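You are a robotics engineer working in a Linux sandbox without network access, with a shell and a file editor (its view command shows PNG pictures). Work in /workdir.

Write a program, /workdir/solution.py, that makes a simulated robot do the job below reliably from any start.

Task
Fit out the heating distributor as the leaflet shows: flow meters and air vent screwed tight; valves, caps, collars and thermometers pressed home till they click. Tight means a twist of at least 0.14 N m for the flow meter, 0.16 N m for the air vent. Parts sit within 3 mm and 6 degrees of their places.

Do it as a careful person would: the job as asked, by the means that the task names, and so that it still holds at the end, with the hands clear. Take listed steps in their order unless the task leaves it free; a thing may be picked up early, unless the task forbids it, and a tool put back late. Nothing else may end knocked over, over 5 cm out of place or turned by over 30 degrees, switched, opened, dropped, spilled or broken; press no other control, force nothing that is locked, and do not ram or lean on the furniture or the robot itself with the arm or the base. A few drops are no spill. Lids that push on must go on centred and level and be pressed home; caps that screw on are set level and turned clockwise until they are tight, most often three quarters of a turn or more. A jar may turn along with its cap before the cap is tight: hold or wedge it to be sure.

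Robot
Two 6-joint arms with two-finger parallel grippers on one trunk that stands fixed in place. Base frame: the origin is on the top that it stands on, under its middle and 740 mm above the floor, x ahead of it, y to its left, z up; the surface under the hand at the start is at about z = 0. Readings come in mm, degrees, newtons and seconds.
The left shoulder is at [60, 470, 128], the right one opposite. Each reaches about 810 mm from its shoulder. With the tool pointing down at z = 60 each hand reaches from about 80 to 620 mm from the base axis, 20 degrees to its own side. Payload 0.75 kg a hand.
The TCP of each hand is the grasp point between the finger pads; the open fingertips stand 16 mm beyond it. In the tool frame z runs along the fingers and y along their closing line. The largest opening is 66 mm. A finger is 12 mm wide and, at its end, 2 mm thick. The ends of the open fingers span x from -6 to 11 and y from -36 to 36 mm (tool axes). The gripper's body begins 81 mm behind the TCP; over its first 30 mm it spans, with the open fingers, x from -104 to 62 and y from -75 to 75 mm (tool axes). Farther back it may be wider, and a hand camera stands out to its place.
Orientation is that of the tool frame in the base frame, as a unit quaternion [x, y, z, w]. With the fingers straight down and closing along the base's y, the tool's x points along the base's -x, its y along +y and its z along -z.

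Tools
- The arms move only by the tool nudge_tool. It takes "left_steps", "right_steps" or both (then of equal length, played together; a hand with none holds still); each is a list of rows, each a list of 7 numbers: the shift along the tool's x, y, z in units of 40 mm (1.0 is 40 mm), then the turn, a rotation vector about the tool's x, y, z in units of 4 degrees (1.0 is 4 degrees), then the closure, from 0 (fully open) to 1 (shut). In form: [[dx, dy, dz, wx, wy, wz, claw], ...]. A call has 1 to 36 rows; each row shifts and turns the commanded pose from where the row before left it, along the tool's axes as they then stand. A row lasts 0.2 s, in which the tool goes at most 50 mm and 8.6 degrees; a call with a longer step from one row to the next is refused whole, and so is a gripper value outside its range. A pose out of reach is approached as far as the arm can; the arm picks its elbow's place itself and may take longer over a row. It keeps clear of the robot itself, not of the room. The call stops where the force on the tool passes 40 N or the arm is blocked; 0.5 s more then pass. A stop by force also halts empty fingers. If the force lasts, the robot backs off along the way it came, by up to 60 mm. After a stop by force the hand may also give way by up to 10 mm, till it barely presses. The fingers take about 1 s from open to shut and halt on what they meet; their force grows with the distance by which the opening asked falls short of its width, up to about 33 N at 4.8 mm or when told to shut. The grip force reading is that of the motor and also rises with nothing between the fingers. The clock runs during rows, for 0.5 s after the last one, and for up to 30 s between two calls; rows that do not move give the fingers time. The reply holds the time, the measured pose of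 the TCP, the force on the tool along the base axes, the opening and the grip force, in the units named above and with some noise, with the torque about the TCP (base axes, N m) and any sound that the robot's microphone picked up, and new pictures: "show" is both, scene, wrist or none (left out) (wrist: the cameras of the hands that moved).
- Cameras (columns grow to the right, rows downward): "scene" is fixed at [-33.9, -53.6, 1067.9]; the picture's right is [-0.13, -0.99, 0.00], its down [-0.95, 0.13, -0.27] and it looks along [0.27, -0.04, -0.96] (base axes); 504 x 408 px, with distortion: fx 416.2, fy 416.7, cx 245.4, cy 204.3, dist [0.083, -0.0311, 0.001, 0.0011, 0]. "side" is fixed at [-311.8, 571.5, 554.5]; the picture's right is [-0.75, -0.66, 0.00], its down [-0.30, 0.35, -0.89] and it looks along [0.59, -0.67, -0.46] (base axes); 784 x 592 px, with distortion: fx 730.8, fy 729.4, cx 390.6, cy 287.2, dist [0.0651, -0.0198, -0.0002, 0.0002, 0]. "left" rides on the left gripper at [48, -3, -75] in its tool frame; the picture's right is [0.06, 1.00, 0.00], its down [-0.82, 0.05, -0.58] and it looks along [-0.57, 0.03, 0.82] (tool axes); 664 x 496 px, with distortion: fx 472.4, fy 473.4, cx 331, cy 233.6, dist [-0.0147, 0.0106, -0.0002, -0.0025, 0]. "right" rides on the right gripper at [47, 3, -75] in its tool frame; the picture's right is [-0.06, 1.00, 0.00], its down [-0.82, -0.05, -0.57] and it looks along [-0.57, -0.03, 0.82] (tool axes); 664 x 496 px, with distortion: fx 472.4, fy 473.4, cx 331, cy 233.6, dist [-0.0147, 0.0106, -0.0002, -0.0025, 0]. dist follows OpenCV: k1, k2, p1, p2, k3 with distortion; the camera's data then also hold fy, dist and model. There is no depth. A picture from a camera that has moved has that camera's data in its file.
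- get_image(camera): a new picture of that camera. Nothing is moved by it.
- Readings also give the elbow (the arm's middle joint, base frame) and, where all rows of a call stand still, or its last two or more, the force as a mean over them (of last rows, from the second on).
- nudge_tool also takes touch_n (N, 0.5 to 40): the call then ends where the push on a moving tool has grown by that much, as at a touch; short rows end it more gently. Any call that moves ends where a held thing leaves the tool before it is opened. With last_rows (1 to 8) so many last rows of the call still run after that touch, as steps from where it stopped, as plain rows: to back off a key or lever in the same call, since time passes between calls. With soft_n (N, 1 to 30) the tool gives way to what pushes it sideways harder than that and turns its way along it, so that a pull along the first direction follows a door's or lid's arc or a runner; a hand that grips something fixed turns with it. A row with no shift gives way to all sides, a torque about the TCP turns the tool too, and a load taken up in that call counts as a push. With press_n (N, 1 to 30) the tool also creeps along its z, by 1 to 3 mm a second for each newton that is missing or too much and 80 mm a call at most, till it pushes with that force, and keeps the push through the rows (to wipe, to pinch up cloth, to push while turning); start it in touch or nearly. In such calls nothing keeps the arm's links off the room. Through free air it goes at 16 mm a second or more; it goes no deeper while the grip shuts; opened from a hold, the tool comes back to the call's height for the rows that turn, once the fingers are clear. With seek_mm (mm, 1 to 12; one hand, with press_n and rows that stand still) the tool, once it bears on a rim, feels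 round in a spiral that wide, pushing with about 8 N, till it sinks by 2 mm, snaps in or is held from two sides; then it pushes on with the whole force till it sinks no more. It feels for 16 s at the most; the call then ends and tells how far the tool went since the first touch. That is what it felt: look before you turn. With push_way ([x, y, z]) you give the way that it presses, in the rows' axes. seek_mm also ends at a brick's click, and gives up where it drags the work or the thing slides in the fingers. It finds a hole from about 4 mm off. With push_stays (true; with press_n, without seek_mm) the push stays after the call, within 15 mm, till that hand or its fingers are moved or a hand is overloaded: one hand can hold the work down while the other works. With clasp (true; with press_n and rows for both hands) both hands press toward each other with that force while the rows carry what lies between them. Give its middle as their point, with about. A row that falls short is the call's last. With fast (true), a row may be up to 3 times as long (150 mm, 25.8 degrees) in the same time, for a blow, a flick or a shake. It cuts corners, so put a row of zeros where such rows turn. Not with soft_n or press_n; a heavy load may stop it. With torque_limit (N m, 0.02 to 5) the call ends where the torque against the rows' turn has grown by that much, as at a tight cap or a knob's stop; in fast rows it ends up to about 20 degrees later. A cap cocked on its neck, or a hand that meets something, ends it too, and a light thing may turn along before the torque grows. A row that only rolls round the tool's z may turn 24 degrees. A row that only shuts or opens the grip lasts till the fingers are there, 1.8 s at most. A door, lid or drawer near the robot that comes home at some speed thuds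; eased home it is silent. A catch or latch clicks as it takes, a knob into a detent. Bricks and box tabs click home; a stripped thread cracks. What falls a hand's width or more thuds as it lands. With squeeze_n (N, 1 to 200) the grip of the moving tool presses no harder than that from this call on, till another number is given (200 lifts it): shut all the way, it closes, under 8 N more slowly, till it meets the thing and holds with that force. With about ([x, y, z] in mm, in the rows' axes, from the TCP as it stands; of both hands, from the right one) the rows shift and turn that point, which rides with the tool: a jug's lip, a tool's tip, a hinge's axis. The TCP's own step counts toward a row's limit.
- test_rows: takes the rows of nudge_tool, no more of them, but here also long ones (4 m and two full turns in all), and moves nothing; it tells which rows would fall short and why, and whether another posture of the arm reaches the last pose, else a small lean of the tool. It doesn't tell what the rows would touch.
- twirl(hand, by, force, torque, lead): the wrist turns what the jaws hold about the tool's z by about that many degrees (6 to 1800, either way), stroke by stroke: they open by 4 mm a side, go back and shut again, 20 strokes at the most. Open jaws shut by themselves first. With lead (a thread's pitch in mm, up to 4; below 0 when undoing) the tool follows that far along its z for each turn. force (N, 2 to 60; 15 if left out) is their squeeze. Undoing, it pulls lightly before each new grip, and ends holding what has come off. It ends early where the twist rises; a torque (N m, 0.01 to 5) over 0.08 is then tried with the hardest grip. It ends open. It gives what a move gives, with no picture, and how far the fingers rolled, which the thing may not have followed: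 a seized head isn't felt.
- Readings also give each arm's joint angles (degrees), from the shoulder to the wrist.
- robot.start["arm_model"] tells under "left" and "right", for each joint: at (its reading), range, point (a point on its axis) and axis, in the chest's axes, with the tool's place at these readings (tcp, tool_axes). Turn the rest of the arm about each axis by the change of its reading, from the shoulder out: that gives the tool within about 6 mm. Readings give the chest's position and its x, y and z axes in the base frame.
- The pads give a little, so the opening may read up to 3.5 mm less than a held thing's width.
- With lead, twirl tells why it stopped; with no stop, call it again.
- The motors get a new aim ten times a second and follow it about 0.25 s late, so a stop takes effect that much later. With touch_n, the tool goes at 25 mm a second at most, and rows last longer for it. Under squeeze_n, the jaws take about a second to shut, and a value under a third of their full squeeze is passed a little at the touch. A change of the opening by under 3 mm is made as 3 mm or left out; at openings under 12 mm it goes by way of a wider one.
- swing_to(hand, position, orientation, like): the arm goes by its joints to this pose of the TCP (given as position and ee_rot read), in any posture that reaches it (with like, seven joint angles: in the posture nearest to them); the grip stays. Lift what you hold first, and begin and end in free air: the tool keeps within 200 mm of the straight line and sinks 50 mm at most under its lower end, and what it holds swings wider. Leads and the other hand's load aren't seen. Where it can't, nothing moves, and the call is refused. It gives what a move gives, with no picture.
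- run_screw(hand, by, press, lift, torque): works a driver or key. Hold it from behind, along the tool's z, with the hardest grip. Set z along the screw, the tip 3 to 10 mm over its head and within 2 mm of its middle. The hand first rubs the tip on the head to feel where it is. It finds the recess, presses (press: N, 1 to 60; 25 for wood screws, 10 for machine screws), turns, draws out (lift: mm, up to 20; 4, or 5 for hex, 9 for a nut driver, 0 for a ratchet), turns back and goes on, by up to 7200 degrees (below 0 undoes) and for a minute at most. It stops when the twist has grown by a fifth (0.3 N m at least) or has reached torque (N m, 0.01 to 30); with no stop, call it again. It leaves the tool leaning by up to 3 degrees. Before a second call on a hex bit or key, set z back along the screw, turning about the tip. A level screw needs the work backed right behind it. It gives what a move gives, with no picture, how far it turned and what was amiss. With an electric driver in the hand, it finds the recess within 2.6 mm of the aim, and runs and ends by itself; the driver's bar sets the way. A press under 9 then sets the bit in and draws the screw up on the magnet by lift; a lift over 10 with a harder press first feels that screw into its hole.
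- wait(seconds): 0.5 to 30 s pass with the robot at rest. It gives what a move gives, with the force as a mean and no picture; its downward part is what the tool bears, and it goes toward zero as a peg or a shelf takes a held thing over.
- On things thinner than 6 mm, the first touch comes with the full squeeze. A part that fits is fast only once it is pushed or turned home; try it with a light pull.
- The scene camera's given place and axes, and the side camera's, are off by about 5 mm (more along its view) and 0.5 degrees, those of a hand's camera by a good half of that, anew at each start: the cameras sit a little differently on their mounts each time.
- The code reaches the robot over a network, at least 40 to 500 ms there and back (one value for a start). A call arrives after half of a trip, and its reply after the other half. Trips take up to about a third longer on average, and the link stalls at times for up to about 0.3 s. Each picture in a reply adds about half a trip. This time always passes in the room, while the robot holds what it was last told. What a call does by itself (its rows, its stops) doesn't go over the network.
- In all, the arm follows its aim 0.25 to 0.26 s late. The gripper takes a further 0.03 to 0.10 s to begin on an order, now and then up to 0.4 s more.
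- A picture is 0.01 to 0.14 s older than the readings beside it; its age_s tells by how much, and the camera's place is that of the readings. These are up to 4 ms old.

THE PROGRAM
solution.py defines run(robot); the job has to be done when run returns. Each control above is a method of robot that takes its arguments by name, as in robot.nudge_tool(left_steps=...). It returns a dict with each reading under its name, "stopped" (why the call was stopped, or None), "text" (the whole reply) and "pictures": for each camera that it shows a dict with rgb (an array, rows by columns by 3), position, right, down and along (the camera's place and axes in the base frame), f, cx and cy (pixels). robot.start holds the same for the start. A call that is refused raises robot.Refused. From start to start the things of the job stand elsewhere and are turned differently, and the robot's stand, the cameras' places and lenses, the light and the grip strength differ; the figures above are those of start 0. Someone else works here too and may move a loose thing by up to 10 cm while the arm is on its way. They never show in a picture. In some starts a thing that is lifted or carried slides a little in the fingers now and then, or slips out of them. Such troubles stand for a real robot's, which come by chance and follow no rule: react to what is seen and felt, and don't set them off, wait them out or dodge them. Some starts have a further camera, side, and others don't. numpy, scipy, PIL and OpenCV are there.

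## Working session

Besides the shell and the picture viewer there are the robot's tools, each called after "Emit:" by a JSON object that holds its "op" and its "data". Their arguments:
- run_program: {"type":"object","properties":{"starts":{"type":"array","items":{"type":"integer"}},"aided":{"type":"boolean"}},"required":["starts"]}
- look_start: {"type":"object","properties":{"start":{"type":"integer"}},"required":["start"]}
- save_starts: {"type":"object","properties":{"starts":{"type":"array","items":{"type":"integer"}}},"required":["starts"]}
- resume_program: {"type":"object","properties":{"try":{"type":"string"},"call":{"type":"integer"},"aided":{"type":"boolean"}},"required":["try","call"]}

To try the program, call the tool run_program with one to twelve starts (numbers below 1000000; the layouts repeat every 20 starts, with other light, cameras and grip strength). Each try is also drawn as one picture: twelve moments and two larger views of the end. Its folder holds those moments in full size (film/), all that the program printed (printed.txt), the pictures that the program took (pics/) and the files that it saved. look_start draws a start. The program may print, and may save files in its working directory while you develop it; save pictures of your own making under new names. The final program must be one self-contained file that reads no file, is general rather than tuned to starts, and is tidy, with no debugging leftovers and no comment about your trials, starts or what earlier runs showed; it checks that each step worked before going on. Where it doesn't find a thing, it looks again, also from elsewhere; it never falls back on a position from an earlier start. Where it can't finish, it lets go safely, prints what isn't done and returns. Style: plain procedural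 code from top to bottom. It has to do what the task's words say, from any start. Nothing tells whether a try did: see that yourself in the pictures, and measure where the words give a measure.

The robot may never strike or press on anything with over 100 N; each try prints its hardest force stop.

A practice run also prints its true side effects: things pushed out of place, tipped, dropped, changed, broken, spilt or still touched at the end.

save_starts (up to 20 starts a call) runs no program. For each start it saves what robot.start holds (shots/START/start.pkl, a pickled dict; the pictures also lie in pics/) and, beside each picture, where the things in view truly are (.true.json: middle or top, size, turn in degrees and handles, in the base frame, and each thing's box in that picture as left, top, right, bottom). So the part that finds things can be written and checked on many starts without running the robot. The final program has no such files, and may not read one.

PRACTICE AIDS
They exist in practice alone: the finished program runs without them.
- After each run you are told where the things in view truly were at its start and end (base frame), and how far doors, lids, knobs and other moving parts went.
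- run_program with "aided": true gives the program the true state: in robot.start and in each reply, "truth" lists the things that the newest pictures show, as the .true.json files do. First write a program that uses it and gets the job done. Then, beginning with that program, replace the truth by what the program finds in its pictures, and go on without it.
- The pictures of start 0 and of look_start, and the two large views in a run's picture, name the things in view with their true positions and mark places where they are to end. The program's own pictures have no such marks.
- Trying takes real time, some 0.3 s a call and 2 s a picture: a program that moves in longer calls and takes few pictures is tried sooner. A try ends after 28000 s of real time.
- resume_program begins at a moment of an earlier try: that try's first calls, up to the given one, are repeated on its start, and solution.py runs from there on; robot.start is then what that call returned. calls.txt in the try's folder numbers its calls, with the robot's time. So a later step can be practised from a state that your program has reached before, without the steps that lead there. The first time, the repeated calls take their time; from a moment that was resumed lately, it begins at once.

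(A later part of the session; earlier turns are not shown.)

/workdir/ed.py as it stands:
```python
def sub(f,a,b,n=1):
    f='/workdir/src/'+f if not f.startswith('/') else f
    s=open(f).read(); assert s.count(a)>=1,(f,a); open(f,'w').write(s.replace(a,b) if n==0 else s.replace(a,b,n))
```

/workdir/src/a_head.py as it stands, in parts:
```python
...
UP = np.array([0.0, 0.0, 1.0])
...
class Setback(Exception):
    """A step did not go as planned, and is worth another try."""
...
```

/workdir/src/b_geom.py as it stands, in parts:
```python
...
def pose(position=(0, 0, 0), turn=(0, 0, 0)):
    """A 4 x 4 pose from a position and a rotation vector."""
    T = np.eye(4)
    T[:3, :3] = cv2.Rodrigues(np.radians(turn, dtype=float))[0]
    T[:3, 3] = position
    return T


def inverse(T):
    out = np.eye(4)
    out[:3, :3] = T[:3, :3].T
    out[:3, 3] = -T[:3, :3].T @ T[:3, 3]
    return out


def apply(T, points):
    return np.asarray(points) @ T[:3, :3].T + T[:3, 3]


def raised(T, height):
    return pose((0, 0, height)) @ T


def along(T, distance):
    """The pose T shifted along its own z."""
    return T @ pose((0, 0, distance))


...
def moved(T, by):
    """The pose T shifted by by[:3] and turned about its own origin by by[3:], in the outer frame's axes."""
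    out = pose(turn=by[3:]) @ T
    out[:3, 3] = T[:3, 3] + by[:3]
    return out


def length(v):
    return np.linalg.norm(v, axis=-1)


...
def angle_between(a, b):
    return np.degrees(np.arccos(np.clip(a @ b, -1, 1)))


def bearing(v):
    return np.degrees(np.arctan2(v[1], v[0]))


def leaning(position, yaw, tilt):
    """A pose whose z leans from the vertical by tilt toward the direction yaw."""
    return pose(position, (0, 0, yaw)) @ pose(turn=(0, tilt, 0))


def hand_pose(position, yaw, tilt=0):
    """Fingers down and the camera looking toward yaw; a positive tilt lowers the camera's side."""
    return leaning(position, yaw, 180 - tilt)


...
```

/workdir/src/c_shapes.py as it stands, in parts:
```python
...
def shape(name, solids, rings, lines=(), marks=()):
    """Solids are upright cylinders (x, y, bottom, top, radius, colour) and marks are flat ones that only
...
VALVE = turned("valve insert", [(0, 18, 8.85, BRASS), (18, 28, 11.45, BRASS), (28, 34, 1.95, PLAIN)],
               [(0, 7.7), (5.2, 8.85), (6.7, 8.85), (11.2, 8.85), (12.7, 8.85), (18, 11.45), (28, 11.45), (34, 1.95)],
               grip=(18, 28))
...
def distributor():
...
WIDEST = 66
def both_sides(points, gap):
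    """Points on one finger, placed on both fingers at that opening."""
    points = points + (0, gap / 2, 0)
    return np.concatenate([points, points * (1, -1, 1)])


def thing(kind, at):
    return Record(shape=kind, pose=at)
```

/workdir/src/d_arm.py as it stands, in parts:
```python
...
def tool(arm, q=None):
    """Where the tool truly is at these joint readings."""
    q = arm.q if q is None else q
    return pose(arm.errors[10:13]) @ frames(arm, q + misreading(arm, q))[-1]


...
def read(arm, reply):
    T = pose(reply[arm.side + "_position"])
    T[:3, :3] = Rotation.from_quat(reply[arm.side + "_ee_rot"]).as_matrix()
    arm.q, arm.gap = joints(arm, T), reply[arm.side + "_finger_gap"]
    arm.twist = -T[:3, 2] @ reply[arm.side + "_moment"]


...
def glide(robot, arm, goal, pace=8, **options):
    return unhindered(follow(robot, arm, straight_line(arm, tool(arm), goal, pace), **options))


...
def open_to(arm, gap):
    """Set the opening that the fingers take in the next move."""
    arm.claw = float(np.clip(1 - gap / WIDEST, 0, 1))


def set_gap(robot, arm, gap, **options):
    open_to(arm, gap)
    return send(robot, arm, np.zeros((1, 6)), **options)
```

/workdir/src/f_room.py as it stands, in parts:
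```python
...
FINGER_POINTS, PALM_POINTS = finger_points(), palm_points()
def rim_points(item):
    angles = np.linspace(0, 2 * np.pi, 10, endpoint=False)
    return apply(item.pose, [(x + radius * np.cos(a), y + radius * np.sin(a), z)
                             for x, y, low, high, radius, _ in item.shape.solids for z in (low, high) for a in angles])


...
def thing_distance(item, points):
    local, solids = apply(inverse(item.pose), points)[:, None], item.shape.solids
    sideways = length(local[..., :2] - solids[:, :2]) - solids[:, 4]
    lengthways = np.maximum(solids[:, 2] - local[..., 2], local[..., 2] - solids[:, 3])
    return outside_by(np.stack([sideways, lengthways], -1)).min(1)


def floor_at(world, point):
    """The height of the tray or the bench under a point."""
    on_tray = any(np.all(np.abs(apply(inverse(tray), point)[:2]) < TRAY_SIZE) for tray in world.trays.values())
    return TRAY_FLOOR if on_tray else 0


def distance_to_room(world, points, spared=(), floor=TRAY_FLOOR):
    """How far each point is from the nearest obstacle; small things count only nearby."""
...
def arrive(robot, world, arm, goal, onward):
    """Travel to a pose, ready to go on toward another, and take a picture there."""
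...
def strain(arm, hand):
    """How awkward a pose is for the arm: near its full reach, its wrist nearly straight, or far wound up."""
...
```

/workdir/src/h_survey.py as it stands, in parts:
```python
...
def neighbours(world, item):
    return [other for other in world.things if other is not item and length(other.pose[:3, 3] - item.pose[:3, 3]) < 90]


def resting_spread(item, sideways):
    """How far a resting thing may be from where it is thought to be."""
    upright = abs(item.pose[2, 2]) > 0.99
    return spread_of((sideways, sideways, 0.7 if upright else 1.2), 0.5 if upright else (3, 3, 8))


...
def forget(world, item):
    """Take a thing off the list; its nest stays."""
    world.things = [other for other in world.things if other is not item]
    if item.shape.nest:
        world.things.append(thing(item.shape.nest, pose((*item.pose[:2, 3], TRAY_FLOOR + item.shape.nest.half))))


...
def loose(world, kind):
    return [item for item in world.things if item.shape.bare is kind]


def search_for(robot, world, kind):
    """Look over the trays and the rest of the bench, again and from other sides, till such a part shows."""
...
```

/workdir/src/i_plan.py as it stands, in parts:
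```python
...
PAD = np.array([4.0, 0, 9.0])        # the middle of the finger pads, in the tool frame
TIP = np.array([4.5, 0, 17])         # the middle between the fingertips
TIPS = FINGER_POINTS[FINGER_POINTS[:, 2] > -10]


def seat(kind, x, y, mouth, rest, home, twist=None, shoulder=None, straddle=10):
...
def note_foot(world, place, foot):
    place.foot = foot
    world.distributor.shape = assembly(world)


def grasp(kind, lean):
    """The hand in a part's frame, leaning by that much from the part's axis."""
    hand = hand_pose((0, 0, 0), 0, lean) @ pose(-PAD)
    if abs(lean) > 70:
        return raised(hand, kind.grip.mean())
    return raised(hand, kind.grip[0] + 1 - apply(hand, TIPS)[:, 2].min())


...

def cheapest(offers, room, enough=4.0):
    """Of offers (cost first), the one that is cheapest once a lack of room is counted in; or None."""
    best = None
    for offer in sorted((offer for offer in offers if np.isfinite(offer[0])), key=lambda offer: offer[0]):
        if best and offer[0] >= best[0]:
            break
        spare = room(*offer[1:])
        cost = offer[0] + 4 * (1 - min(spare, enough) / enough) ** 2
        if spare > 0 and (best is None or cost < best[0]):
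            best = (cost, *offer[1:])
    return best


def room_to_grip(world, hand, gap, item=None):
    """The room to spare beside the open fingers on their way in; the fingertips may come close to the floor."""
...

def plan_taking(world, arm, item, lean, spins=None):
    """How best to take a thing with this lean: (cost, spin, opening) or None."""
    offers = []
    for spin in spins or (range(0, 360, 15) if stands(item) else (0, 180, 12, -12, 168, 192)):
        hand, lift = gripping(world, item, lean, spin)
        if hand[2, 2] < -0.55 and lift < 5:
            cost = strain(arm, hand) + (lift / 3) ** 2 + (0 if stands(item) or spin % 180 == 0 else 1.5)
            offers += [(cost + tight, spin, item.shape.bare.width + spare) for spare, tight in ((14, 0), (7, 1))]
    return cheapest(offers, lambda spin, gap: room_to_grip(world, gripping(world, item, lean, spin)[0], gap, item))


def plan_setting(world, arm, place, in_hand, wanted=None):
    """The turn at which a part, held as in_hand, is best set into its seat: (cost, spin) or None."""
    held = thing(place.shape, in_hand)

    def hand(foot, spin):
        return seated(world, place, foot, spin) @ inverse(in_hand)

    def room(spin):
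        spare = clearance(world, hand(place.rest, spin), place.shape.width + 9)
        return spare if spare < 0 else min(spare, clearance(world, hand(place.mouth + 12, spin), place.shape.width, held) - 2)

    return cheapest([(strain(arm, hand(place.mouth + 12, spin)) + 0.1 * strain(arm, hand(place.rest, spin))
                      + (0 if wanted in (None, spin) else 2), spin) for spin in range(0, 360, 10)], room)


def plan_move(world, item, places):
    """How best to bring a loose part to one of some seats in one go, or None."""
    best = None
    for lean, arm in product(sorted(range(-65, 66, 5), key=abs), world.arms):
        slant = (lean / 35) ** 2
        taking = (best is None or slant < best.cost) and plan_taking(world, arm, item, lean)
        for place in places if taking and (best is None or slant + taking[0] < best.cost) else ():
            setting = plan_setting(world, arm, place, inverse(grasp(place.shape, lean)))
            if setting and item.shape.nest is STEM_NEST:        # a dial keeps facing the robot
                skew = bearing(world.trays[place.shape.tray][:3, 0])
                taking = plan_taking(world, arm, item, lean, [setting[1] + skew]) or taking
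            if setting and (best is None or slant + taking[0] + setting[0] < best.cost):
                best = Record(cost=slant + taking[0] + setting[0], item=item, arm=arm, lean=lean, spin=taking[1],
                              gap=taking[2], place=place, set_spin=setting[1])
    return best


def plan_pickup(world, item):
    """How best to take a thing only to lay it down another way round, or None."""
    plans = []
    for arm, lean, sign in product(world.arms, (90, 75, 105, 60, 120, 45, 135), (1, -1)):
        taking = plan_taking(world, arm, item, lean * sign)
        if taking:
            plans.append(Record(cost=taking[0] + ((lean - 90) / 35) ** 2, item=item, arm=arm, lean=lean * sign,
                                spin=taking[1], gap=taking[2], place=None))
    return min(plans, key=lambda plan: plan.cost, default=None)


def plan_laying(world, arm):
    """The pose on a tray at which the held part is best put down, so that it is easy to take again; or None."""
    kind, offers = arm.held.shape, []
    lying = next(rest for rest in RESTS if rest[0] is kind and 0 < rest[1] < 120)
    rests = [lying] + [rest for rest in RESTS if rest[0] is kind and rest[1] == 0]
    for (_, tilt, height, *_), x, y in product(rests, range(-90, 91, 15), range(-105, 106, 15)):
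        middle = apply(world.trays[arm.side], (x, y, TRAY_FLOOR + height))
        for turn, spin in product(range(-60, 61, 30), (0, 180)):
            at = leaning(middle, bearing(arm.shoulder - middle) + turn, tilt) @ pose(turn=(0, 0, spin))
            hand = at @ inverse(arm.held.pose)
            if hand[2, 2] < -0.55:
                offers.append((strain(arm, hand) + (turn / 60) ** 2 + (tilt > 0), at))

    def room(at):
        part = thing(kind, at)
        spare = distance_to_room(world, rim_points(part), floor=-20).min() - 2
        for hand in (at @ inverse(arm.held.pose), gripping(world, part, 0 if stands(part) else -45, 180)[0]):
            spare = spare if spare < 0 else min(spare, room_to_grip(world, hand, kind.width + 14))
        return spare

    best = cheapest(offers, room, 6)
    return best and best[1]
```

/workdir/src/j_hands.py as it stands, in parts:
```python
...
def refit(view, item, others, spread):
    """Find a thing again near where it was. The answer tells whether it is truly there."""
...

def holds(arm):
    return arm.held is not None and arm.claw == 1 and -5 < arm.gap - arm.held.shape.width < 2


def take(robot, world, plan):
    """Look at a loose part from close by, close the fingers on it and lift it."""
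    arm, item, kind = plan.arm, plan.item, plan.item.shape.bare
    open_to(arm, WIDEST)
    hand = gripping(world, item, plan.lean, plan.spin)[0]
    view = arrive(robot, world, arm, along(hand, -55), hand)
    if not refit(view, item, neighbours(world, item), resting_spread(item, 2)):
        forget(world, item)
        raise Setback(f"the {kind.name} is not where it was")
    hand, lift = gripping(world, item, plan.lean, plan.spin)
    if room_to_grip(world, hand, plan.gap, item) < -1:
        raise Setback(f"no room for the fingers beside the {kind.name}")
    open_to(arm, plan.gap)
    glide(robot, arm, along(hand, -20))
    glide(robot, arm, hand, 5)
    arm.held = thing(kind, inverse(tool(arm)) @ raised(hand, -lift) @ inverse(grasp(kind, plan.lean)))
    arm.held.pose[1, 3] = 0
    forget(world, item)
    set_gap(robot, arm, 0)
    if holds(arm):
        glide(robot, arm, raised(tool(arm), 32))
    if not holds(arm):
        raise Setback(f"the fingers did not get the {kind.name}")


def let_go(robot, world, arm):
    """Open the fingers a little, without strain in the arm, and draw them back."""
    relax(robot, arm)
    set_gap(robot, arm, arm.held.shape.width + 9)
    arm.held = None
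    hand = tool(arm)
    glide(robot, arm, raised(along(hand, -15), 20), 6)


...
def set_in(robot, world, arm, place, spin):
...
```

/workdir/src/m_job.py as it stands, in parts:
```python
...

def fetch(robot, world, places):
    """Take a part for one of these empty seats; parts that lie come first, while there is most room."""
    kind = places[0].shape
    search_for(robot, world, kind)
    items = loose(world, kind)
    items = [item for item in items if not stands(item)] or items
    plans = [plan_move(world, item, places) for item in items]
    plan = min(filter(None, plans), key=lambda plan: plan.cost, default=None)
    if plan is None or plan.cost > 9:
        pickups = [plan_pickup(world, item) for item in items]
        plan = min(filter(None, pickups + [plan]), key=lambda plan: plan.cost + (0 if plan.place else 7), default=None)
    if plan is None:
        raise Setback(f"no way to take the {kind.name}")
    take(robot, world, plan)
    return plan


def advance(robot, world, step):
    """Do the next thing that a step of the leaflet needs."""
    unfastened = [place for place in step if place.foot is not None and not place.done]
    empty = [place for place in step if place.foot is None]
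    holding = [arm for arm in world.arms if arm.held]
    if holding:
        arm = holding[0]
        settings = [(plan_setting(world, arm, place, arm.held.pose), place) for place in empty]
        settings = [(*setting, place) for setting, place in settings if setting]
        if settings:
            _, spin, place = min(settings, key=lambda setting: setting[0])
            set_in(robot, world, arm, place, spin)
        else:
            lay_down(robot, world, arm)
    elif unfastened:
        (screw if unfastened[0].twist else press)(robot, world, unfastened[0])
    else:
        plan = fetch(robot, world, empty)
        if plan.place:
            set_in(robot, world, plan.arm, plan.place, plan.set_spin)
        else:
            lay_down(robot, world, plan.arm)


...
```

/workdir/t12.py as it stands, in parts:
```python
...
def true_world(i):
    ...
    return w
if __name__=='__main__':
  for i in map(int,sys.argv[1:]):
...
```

View /workdir/v/ly.png

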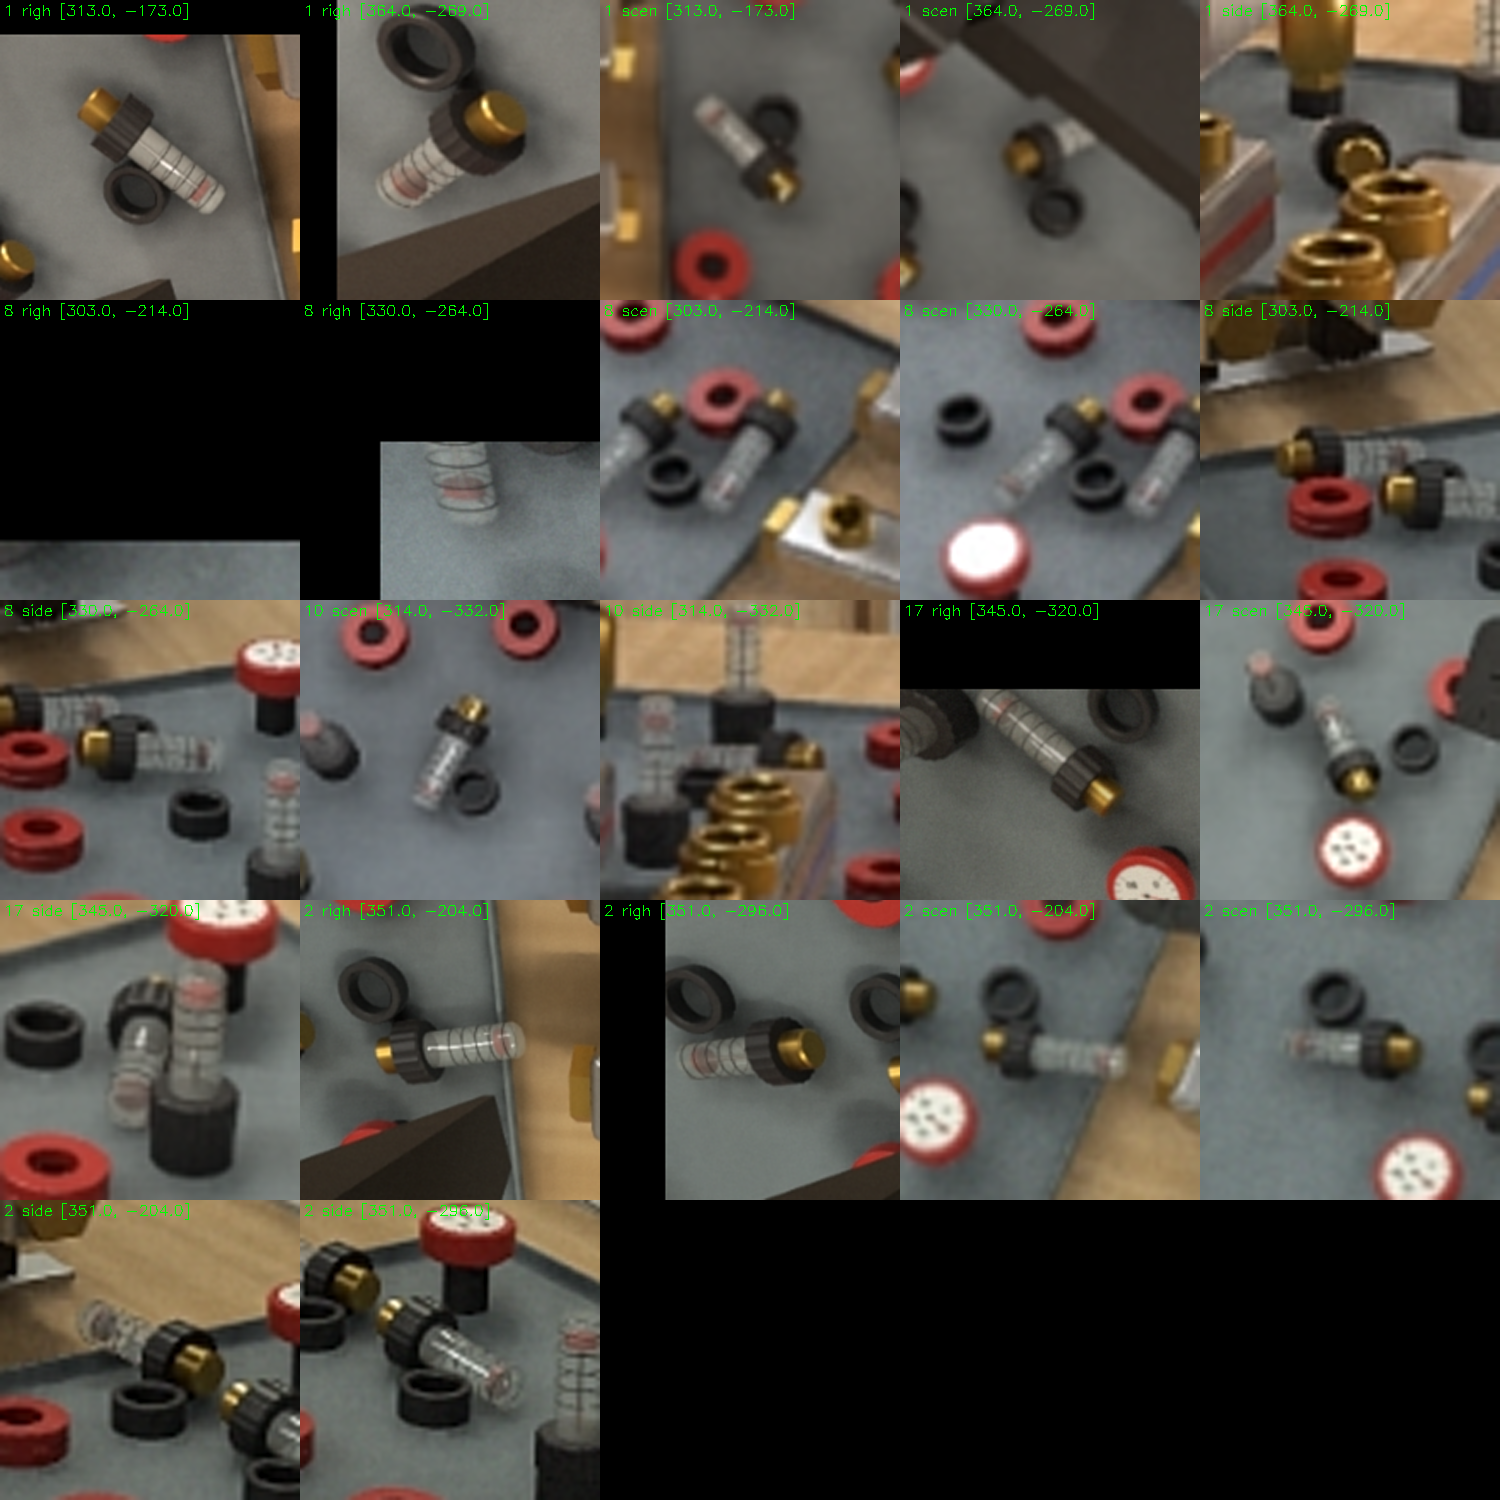

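```bash
cd /workdir; python3 - <<'E'
from ed import sub
s=open('src/i_plan.py').read()
a=s.index('def grasp(kind, lean):'); b=s.index('def cheapest(')
s=s[:a]+'''def grasp(kind, lean, station=None):
    """The hand in a part's frame, leaning by that much from the part's axis; on its grip, or at a station along it."""
    hand = hand_pose((0, 0, 0), 0, lean) @ pose(-PAD)
    if abs(lean) > 70:
        return raised(hand, kind.grip.mean() if station is None else station - kind.half)
    return raised(hand, kind.grip[0] + 1 - apply(hand, TIPS)[:, 2].min())


def stands(item):
    return abs(item.pose[2, 2]) > 0.97


def gripping(world, item, grip):
    """The hand that takes a resting thing with a grip, and the thing's pose in that hand."""
    middle, axis = item.pose[:3, 3], item.pose[:3, 2]
    frame = leaning(middle, 0, 180 * (axis[2] < 0)) if stands(item) else leaning(middle, bearing(axis), angle_between(axis, UP))
    frame = frame @ pose(turn=(0, 0, grip.spin))
    hand = frame @ grasp(item.shape.bare, grip.lean, grip.station)
    lowest = apply(hand, both_sides(TIPS, grip.gap))[:, 2].min()
    hand = raised(hand, max(grip.lift, floor_at(world, middle) + 1.3 - lowest))
    return hand, inverse(hand) @ frame


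'''+s[b:]
a=s.index('def plan_taking('); b=s.index('def plan_setting(')
s=s[:a]+'''def plan_taking(world, arm, item, lean, spins=None, station=None, lift=0):
    """How best to take a thing with this lean: (cost, grip) or None."""
    kind, offers = item.shape.bare, []
    width = kind.width if station is None else 2 * kind.solids[kind.solids[:, 2] < station - kind.half][-1, 4]
    for spin in spins or (range(0, 360, 15) if stands(item) else (0, 180, 12, -12, 168, 192)):
        grip = Record(lean=lean, spin=spin, station=station, lift=lift, width=width, gap=width + 14)
        hand, in_hand = gripping(world, item, grip)
        shallow = length((inverse(in_hand) - grasp(kind, lean, station))[:3, 3])
        if hand[2, 2] < -0.55 and shallow < 5:
            cost = strain(arm, hand) + (shallow / 3) ** 2 + (0 if stands(item) or spin % 180 == 0 else 1.5)
            offers += [(cost + tight, Record(**{**vars(grip), "gap": width + spare})) for spare, tight in ((14, 0), (7, 1), (4, 3))]
    return cheapest(offers, lambda grip: room_to_grip(world, gripping(world, item, grip)[0], grip.gap, item))


'''+s[b:]
s=s.replace('''item=item, arm=arm, lean=lean, spin=taking[1],
                              gap=taking[2], place=place, set_spin=setting[1])''','''item=item, arm=arm, grip=taking[1], place=place,
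                              spin=setting[1])''')
a=s.index('def plan_pickup('); b=s.index('def plan_laying(')
s=s[:a]+'''def plan_pickup(world, item):
    """How best to take a thing only to put it down elsewhere or another way round, or None."""
    ways = [(((abs(lean) - 90) / 35) ** 2, lean, None, 0) for lean in range(-135, 136, 15)]
    ways += [(cost + 2 * (lift > 0), lean, station, lift) for lean, lift in product((90, -90, 105, -105, 75, -75), (0, 4.5))
             for cost, station in [(0, None)] + [(2, station) for station in STATIONS.get(item.shape.name, ())]]
    best = None
    for (cost, lean, station, lift), arm in product(sorted(ways, key=lambda way: way[0]), world.arms):
        taking = (best is None or cost < best.cost) and plan_taking(world, arm, item, lean, None, station, lift)
        if taking and (best is None or cost + taking[0] < best.cost):
            best = Record(cost=cost + taking[0], item=item, arm=arm, grip=taking[1], place=None)
    return best


'''+s[b:]
s=s.replace('''        for hand in (at @ inverse(arm.held.pose), gripping(world, part, 0 if stands(part) else -45, 180)[0]):
''','''        again = Record(lean=0 if stands(part) else -45, spin=180, station=None, lift=0, gap=kind.width + 14)
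        for hand in (at @ inverse(arm.held.pose), gripping(world, part, again)[0]):
''')
s=s.replace('''TIPS = FINGER_POINTS[FINGER_POINTS[:, 2] > -10]
''','''TIPS = FINGER_POINTS[FINGER_POINTS[:, 2] > -10]
STATIONS = {"flow meter": (37, 46, 55), "valve insert": (7,)}       # other heights at which a lying part can be lifted
''')
open('src/i_plan.py','w').write(s)
s=open('src/j_hands.py').read()
a=s.index('def holds('); b=s.index('def let_go(')
s=s[:a]+'''def holds(arm):
    return arm.held is not None and arm.claw == 1 and -5 < arm.gap - arm.held.width < 2


def take(robot, world, plan):
    """Look at a loose part from close by, close the fingers on it and lift it."""
    arm, item, grip, kind = plan.arm, plan.item, plan.grip, plan.item.shape.bare
    open_to(arm, WIDEST)
    hand = gripping(world, item, grip)[0]
    view = arrive(robot, world, arm, along(hand, -55), hand)
    if not refit(view, item, neighbours(world, item), resting_spread(item, 2)):
        forget(world, item)
        raise Setback(f"the {kind.name} is not where it was")
    hand, in_hand = gripping(world, item, grip)
    if room_to_grip(world, hand, grip.gap, item) < -1.5:
        raise Setback(f"no room for the fingers beside the {kind.name}")
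    open_to(arm, grip.gap)
    glide(robot, arm, along(hand, -20))
    glide(robot, arm, hand, 5)
    arm.held = thing(kind, inverse(tool(arm)) @ hand @ in_hand)
    arm.held.pose[1, 3], arm.held.width, arm.held.by_grip = 0, grip.width, grip.station is None
    forget(world, item)
    set_gap(robot, arm, 0, squeeze_n=200 if arm.held.by_grip else 12)
    if holds(arm):
        glide(robot, arm, raised(tool(arm), 32))
    if not holds(arm):
        raise Setback(f"the fingers did not get the {kind.name}")


'''+s[b:]
s=s.replace('set_gap(robot, arm, arm.held.shape.width + 9)','set_gap(robot, arm, arm.held.shape.width + 9, squeeze_n=200)')
open('src/j_hands.py','w').write(s)
s=open('src/m_job.py').read()
a=s.index('def fetch('); b=s.index('def advance(')
s=s[:a]+'''def choose(world, places):
    """What to take for one of these empty seats. Parts that lie come first, while there is most room on the
    distributor. One that cannot go there at once is turned round, and a thing that is in its way is moved."""
    def best(plans):
        return min(filter(None, plans), key=lambda plan: plan.cost + (0 if plan.place else 6), default=None)

    items = loose(world, places[0].shape)
    for group in ([item for item in items if not stands(item)], [item for item in items if stands(item)]):
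        plan = best(plan_move(world, item, places) for item in group)
        if plan is None or plan.cost > 6:
            plan = best([plan] + [plan_pickup(world, item) for item in group])
        if plan:
            return plan
    return best(plan_pickup(world, other) for item in items for other in neighbours(world, item)
                if other.shape.name != "nest" and not other.shape.nest and thing_distance(other, rim_points(item)).min() < 20)


'''+s[b:]
s=s.replace('''        plan = fetch(robot, world, empty)
        if plan.place:
            set_in(robot, world, plan.arm, plan.place, plan.set_spin)
''','''        search_for(robot, world, step[0].shape)
        plan = choose(world, empty)
        if plan is None:
            raise Setback(f"no way to take the {step[0].shape.name}")
        take(robot, world, plan)
        if plan.place:
            set_in(robot, world, plan.arm, plan.place, plan.spin)
''')
s=s.replace('''for place in empty]
''','''for place in empty
                    if place.shape is arm.held.shape and arm.held.by_grip]
''')
open('src/m_job.py','w').write(s)
s=open('t12.py').read()
a=s.index("if __name__")
s=s[:a]+'''def shuffle(w,rng):
    for it in w.things:
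        if not stands(it):
            p=it.pose[:3,3].copy();tilt=angle_between(it.pose[:3,2],UP)
            for k in range(200):
                it.pose=leaning(p+np.r_[rng.normal(size=2)*k/20,0],rng.uniform(0,360),tilt)
                pts=np.vstack([rim_points(it),apply(it.pose,[(7.5*np.cos(a),7.5*np.sin(a),z) for a in range(6) for z in np.arange(-it.shape.half,it.shape.half-6,4)])])
                if distance_to_room(w,pts,[it],-20).min()>(-2 if tilt==87 else -.3): break
if __name__=='__main__':
  for i in map(int,sys.argv[1:]):
    w=true_world(i%20);shuffle(w,np.random.default_rng(i));t0=time.time();out=[]
    for step in w.steps:
        while any(p.foot is None for p in step):
            empty=[p for p in step if p.foot is None];items=loose(w,step[0].shape)
            if not items: out.append('missing '+step[0].shape.name);break
            plan=choose(w,empty)
            if plan is None: out.append(f'STUCK {step[0].shape.name} {[axis(it.pose).round() for it in items]}');break
            g=plan.grip;kind=plan.item.shape.bare;in_hand=gripping(w,plan.item,g)[1]
            forget(w,plan.item)
            if plan.place:
                note_foot(w,plan.place,plan.place.home)
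                if not stands(plan.item) or plan.cost>4: out.append(f'{kind.name[:5]}{"" if stands(plan.item) else "/L"} {plan.cost:.1f} {plan.arm.side[0]} {g.lean}')
            else:
                plan.arm.held=thing(kind,in_hand);at=plan_laying(w,plan.arm);plan.arm.held=None
                out.append(f'RELAY {kind.name[:5]} {plan.cost:.1f} {g.lean} st {g.station} lift {g.lift} gap {g.gap-g.width:.0f} {"NOWHERE" if at is None else ""}')
                if at is None: break
                w.things.append(thing(kind,at))
                if sum('RELAY' in o for o in out)>6: break
    print(i,round(time.time()-t0),' | '.join(out),flush=True)
'''
open('t12.py','w').write(s)
E
export OMP_NUM_THREADS=1 OPENBLAS_NUM_THREADS=1; (python3 t12.py $(seq 0 19) > /tmp/a.txt & python3 t12.py $(seq 20 39) > /tmp/b.txt; wait); cat /tmp/a.txt /tmp/b.txt | cut -c1-260
```

```text
0 13 RELAY flow  2.0 -105 st 46 lift 0 gap 14  | flow /L 2.6 r -45 | RELAY flow  3.1 90 st None lift 0 gap 14  | flow /L 2.9 r -45 | valve/L 3.4 l 55 | RELAY valve 0.4 90 st None lift 0 gap 14  | valve/L 1.8 l -30
1 9 flow /L 3.6 r -60 | RELAY flow  5.9 105 st None lift 4.5 gap 14  | flow /L 3.0 r -45 | valve/L 4.1 l -65 | valve/L 7.1 l -60 | red t 5.6 r 45
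2 9 flow /L 5.2 r 55 | RELAY flow  2.0 90 st 46 lift 0 gap 14  | flow /L 2.9 r -45 | valve/L 4.6 l -35 | RELAY valve 0.5 -75 st None lift 0 gap 14  | valve/L 4.4 l -65
3 6 flow /L 4.6 r -45 | flow /L 7.0 r -65 | valve/L 2.5 l -35 | valve/L 5.4 l -55
4 6 flow /L 5.9 r -60 | valve/L 3.7 l 60 | RELAY valve 0.0 90 st None lift 0 gap 14  | valve/L 2.5 l 45
5 12 RELAY flow  0.1 75 st None lift 0 gap 14  | flow /L 3.1 r -45 | RELAY valve 0.1 105 st None lift 0 gap 14  | valve/L 2.1 l -40 | valve/L 8.7 l 65
6 10 RELAY flow  2.3 105 st 55 lift 0 gap 14  | flow /L 3.0 r 55 | valve/L 6.4 l -65 | RELAY valve 7.9 75 st 7 lift 0 gap 14  | valve/L 1.7 l 40
7 8 flow /L 4.8 r -50 | RELAY flow  0.0 90 st None lift 0 gap 14  | flow /L 2.7 r -45 | valve/L 2.5 l -45 | valve/L 3.7 l -45
8 8 flow /L 4.9 r 55 | RELAY flow  3.8 105 st None lift 0 gap 14  | flow /L 2.5 r -45 | valve/L 2.6 l -45 | valve/L 5.2 l -45
9 7 flow /L 5.2 r 60 | flow /L 6.5 r -35 | valve/L 2.8 l 55 | RELAY valve 0.0 90 st None lift 0 gap 14  | valve/L 2.3 l 40
10 24 flow /L 6.2 r -55 | colla 4.4 r 25 | valve/L 4.1 l 65 | RELAY valve 0.0 75 st None lift 0 gap 14  | valve/L 2.7 l 45
11 9 RELAY flow  0.0 -90 st None lift 0 gap 14  | flow /L 2.6 r -45
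12 8 flow /L 6.1 r -65 | flow /L 6.3 r -50 | valve/L 2.5 l -50 | RELAY valve 6.5 105 st None lift 0 gap 7  | valve/L 2.3 l -40
13 10 flow /L 5.1 r 65 | RELAY flow  0.1 -90 st None lift 0 gap 14  | flow /L 2.6 r -45 | valve/L 3.4 l 60 | valve/L 4.5 l -55 | red t 7.2 r 45
14 13 RELAY flow  0.0 90 st None lift 0 gap 14  | flow /L 2.6 r -45 | valve/L 7.7 l 65 | RELAY cap 2.2 45 st None lift 0 gap 14  | valve/L 4.9 l -45
15 12 RELAY flow  0.7 105 st None lift 0 gap 14  | flow /L 3.2 r -55 | flow /L 9.6 r -60 | valve/L 3.3 l -30 | valve/L 5.5 l 50
16 11 RELAY flow  0.0 105 st None lift 0 gap 14  | flow /L 3.0 r -45 | RELAY flow  1.1 90 st None lift 0 gap 14  | flow /L 3.0 r -45 | valve/L 4.4 l 60 | RELAY valve 1.6 -90 st None lift 0 gap 7  | valve/L 2.2 l -40
17 7 RELAY flow  1.0 -90 st None lift 0 gap 7  | flow /L 2.6 r -45 | valve/L 2.4 l -45 | valve/L 5.9 l -30
18 9 flow /L 6.7 r -50 | flow /L 2.4 r -45 | valve/L 3.4 l -60 | RELAY valve 0.0 90 st None lift 0 gap 14  | valve/L 2.3 l 40
19 8 flow /L 8.4 r -60 | valve/L 5.3 l -60 | RELAY valve 0.1 105 st None lift 0 gap 14  | valve/L 1.9 l -35 | red t 5.3 r 40
20 17 flow /L 3.6 r -60 | RELAY flow  4.9 -105 st 37 lift 0 gap 14  | flow /L 2.6 r -45 | RELAY valve 1.1 75 st None lift 0 gap 14  | valve/L 2.3 l -40 | RELAY valve 3.4 -75 st None lift 0 gap 14  | RELAY valve 0.0 -75 st None lift 0 gap 14  | RELAY valve 0.0 
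21 13 RELAY flow  0.0 -105 st None lift 0 gap 14  | flow /L 2.6 r -45 | RELAY flow  0.0 -90 st None lift 0 gap 14  | flow /L 3.1 r -45 | RELAY valve 0.4 90 st None lift 0 gap 14  | valve/L 2.1 l 40 | RELAY valve 2.3 90 st None lift 0 gap 14  | valve/L 2.0 l 40
22 9 flow /L 7.2 r -50 | RELAY flow  2.0 90 st None lift 0 gap 14  | flow /L 3.0 r -45 | valve/L 2.9 l 45 | RELAY valve 1.9 90 st None lift 0 gap 14  | valve/L 1.7 l -25
23 7 flow /L 5.4 r -45 | RELAY flow  2.0 -105 st 46 lift 0 gap 14  | flow /L 2.6 r -45 | valve/L 2.4 l -40 | valve/L 2.4 l -30
24 10 RELAY flow  1.6 -105 st None lift 0 gap 7  | flow /L 2.9 r -50 | RELAY valve 0.0 75 st None lift 0 gap 14  | valve/L 2.2 l -40 | RELAY valve 3.5 90 st 7 lift 0 gap 14  | valve/L 1.4 l 35
25 10 RELAY flow  0.1 105 st None lift 0 gap 14  | flow /L 2.9 r -50 | valve/L 5.2 l 65 | RELAY valve 4.0 90 st 7 lift 0 gap 7  | valve/L 1.4 l 35
26 9 RELAY flow  2.5 105 st 55 lift 0 gap 14  | flow /L 3.0 r 55 | valve/L 5.0 l 40 | RELAY valve 6.8 90 st None lift 0 gap 7  | valve/L 2.3 l -40
27 10 flow /L 2.9 r -50 | RELAY flow  5.9 105 st None lift 4.5 gap 14  | flow /L 2.7 r -45 | valve/L 3.9 l -55 | RELAY valve 0.0 90 st None lift 0 gap 14  | valve/L 1.9 l -35
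28 17 RELAY flow  4.1 -75 st 46 lift 0 gap 7  | flow /L 2.9 r -45 | RELAY flow  6.6 -75 st 37 lift 0 gap 7  | flow /L 2.9 r -45 | RELAY valve 0.8 -75 st None lift 0 gap 14  | valve/L 2.2 l -40 | RELAY valve 0.1 -75 st None lift 0 gap 14  | RELAY valve 0.0 -75 
29 8 flow /L 5.1 r 45 | flow /L 5.2 r 60 | valve/L 4.1 l -60 | RELAY valve 2.1 -75 st 7 lift 0 gap 14  | valve/L 5.7 l -55
30 25 RELAY flow  2.4 105 st 55 lift 0 gap 14  | flow /L 2.6 r -45 | colla 4.4 r 25 | valve/L 3.9 l -60 | RELAY valve 0.0 90 st None lift 0 gap 14  | valve/L 1.8 l -25
31 9 RELAY flow  0.0 -105 st None lift 0 gap 14  | flow /L 3.2 r -50
32 10 RELAY flow  0.0 90 st None lift 0 gap 14  | flow /L 2.9 r -45 | RELAY flow  3.4 -90 st 55 lift 0 gap 14  | flow /L 3.0 r -45 | valve/L 3.5 l -45 | valve/L 5.0 l -50
33 11 flow /L 4.9 r -55 | RELAY flow  1.5 -90 st None lift 0 gap 7  | flow /L 2.6 r -45 | valve/L 3.8 l -65 | valve/L 8.7 l -60 | red t 7.2 r 45
34 11 flow /L 4.3 r -60 | valve/L 7.1 l 60 | RELAY cap 2.2 45 st None lift 0 gap 14  | valve/L 2.7 l -45
35 11 RELAY flow  0.0 90 st None lift 0 gap 14  | flow /L 3.1 r -50 | RELAY flow  1.5 105 st None lift 0 gap 14  | flow /L 2.5 r -45 | valve/L 5.7 l 45 | RELAY valve 0.6 105 st None lift 0 gap 14  | valve/L 1.8 l -30
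36 8 RELAY flow  0.0 75 st None lift 0 gap 14  | flow /L 3.0 r -45 | RELAY flow  0.0 90 st None lift 0 gap 14  | flow /L 3.0 r -45 | valve/L 3.7 l -25 | valve/L 4.0 l 40
37 8 RELAY flow  2.2 105 st 46 lift 0 gap 14  | flow /L 2.6 r -45 | valve/L 3.3 l -45 | valve/L 4.6 l -55
38 10 flow /L 5.7 r -50 | RELAY flow  0.0 105 st None lift 0 gap 14  | flow /L 2.5 r -45 | valve/L 1.7 l 40 | RELAY valve 2.0 90 st 7 lift 0 gap 14  | valve/L 1.4 l 35
39 9 RELAY flow  0.0 90 st None lift 0 gap 14  | flow /L 2.9 r -50 | valve/L 4.3 l -55 | valve/L 7.3 l -55 | red t 5.3 r 40
```

```bash
cd /workdir; cat > /tmp/d.py <<'E'
import sys; sys.path.insert(0,'/workdir')
from t12 import *
w=true_world(0)
for st in w.steps[:3]:
    for p in st: note_foot(w,p,p.home)
for full in ([],[0],[1],[0,1],[0,2],[1,2]):
  for k,p in enumerate(w.steps[3]): note_foot(w,p,p.home if k in full else None)
  for k,p in enumerate(w.steps[3]):
    if k not in full:
        print(full,k,[(l,(lambda s:s and (round(float(s[0]),1),s[1]))(plan_setting(w,w.arms[0],p,inverse(grasp(VALVE,l))))) for l in(-55,-45,-35,-25,25,35,45,55)])
E
python3 /tmp/d.py; grep "^20\|^28" /tmp/b.txt
```

```text
[] 0 [(-55, (0.2, 60)), (-45, (0.2, 50)), (-35, (0.1, 20)), (-25, (0.1, 30)), (25, (0.0, 290)), (35, (0.0, 280)), (45, (0.2, 320)), (55, (0.4, 240))]
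[] 1 [(-55, (1.3, 130)), (-45, (0.6, 90)), (-35, (0.2, 50)), (-25, (0.2, 50)), (25, (0.0, 290)), (35, (0.0, 290)), (45, (0.2, 270)), (55, (1.1, 270))]
[] 2 [(-55, None), (-45, (0.4, 130)), (-35, (0.4, 140)), (-25, (0.8, 80)), (25, (0.2, 290)), (35, (0.0, 290)), (45, (0.1, 310)), (55, (2.4, 270))]
[0] 1 [(-55, None), (-45, (0.6, 90)), (-35, (0.2, 50)), (-25, (0.2, 50)), (25, (0.0, 290)), (35, (0.0, 290)), (45, (0.2, 270)), (55, (1.1, 270))]
[0] 2 [(-55, None), (-45, (0.4, 130)), (-35, (0.4, 140)), (-25, (0.8, 80)), (25, (0.2, 290)), (35, (0.0, 290)), (45, (0.1, 310)), (55, (2.4, 270))]
[1] 0 [(-55, (0.2, 60)), (-45, (0.2, 50)), (-35, (0.1, 20)), (-25, (0.1, 30)), (25, (0.0, 290)), (35, (0.0, 280)), (45, (0.2, 320)), (55, (0.4, 240))]
[1] 2 [(-55, None), (-45, (0.4, 130)), (-35, (0.4, 140)), (-25, (0.8, 80)), (25, (0.2, 290)), (35, (0.0, 290)), (45, (0.1, 310)), (55, (2.4, 270))]
[0, 1] 2 [(-55, None), (-45, (0.4, 130)), (-35, (0.4, 140)), (-25, (0.8, 80)), (25, (0.2, 290)), (35, (0.0, 290)), (45, (0.1, 310)), (55, (2.4, 270))]
[0, 2] 1 [(-55, None), (-45, (0.6, 90)), (-35, (0.2, 50)), (-25, (0.2, 50)), (25, (0.0, 290)), (35, (0.0, 290)), (45, (0.2, 270)), (55, (1.1, 270))]
[1, 2] 0 [(-55, (0.2, 60)), (-45, (0.2, 50)), (-35, (0.1, 20)), (-25, (0.1, 30)), (25, (0.0, 290)), (35, (0.0, 280)), (45, (0.2, 320)), (55, (0.4, 240))]
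20 17 flow /L 3.6 r -60 | RELAY flow  4.9 -105 st 37 lift 0 gap 14  | flow /L 2.6 r -45 | RELAY valve 1.1 75 st None lift 0 gap 14  | valve/L 2.3 l -40 | RELAY valve 3.4 -75 st None lift 0 gap 14  | RELAY valve 0.0 -75 st None lift 0 gap 14  | RELAY valve 0.0 -75 st None lift 0 gap 14  | RELAY valve 0.0 -75 st None lift 0 gap 14  | RELAY valve 0.0 -75 st None lift 0 gap 14 
28 17 RELAY flow  4.1 -75 st 46 lift 0 gap 7  | flow /L 2.9 r -45 | RELAY flow  6.6 -75 st 37 lift 0 gap 7  | flow /L 2.9 r -45 | RELAY valve 0.8 -75 st None lift 0 gap 14  | valve/L 2.2 l -40 | RELAY valve 0.1 -75 st None lift 0 gap 14  | RELAY valve 0.0 -75 st None lift 0 gap 14  | RELAY valve 0.0 -75 st None lift 0 gap 14  | RELAY valve 0.0 -75 st None lift 0 gap 14 
```

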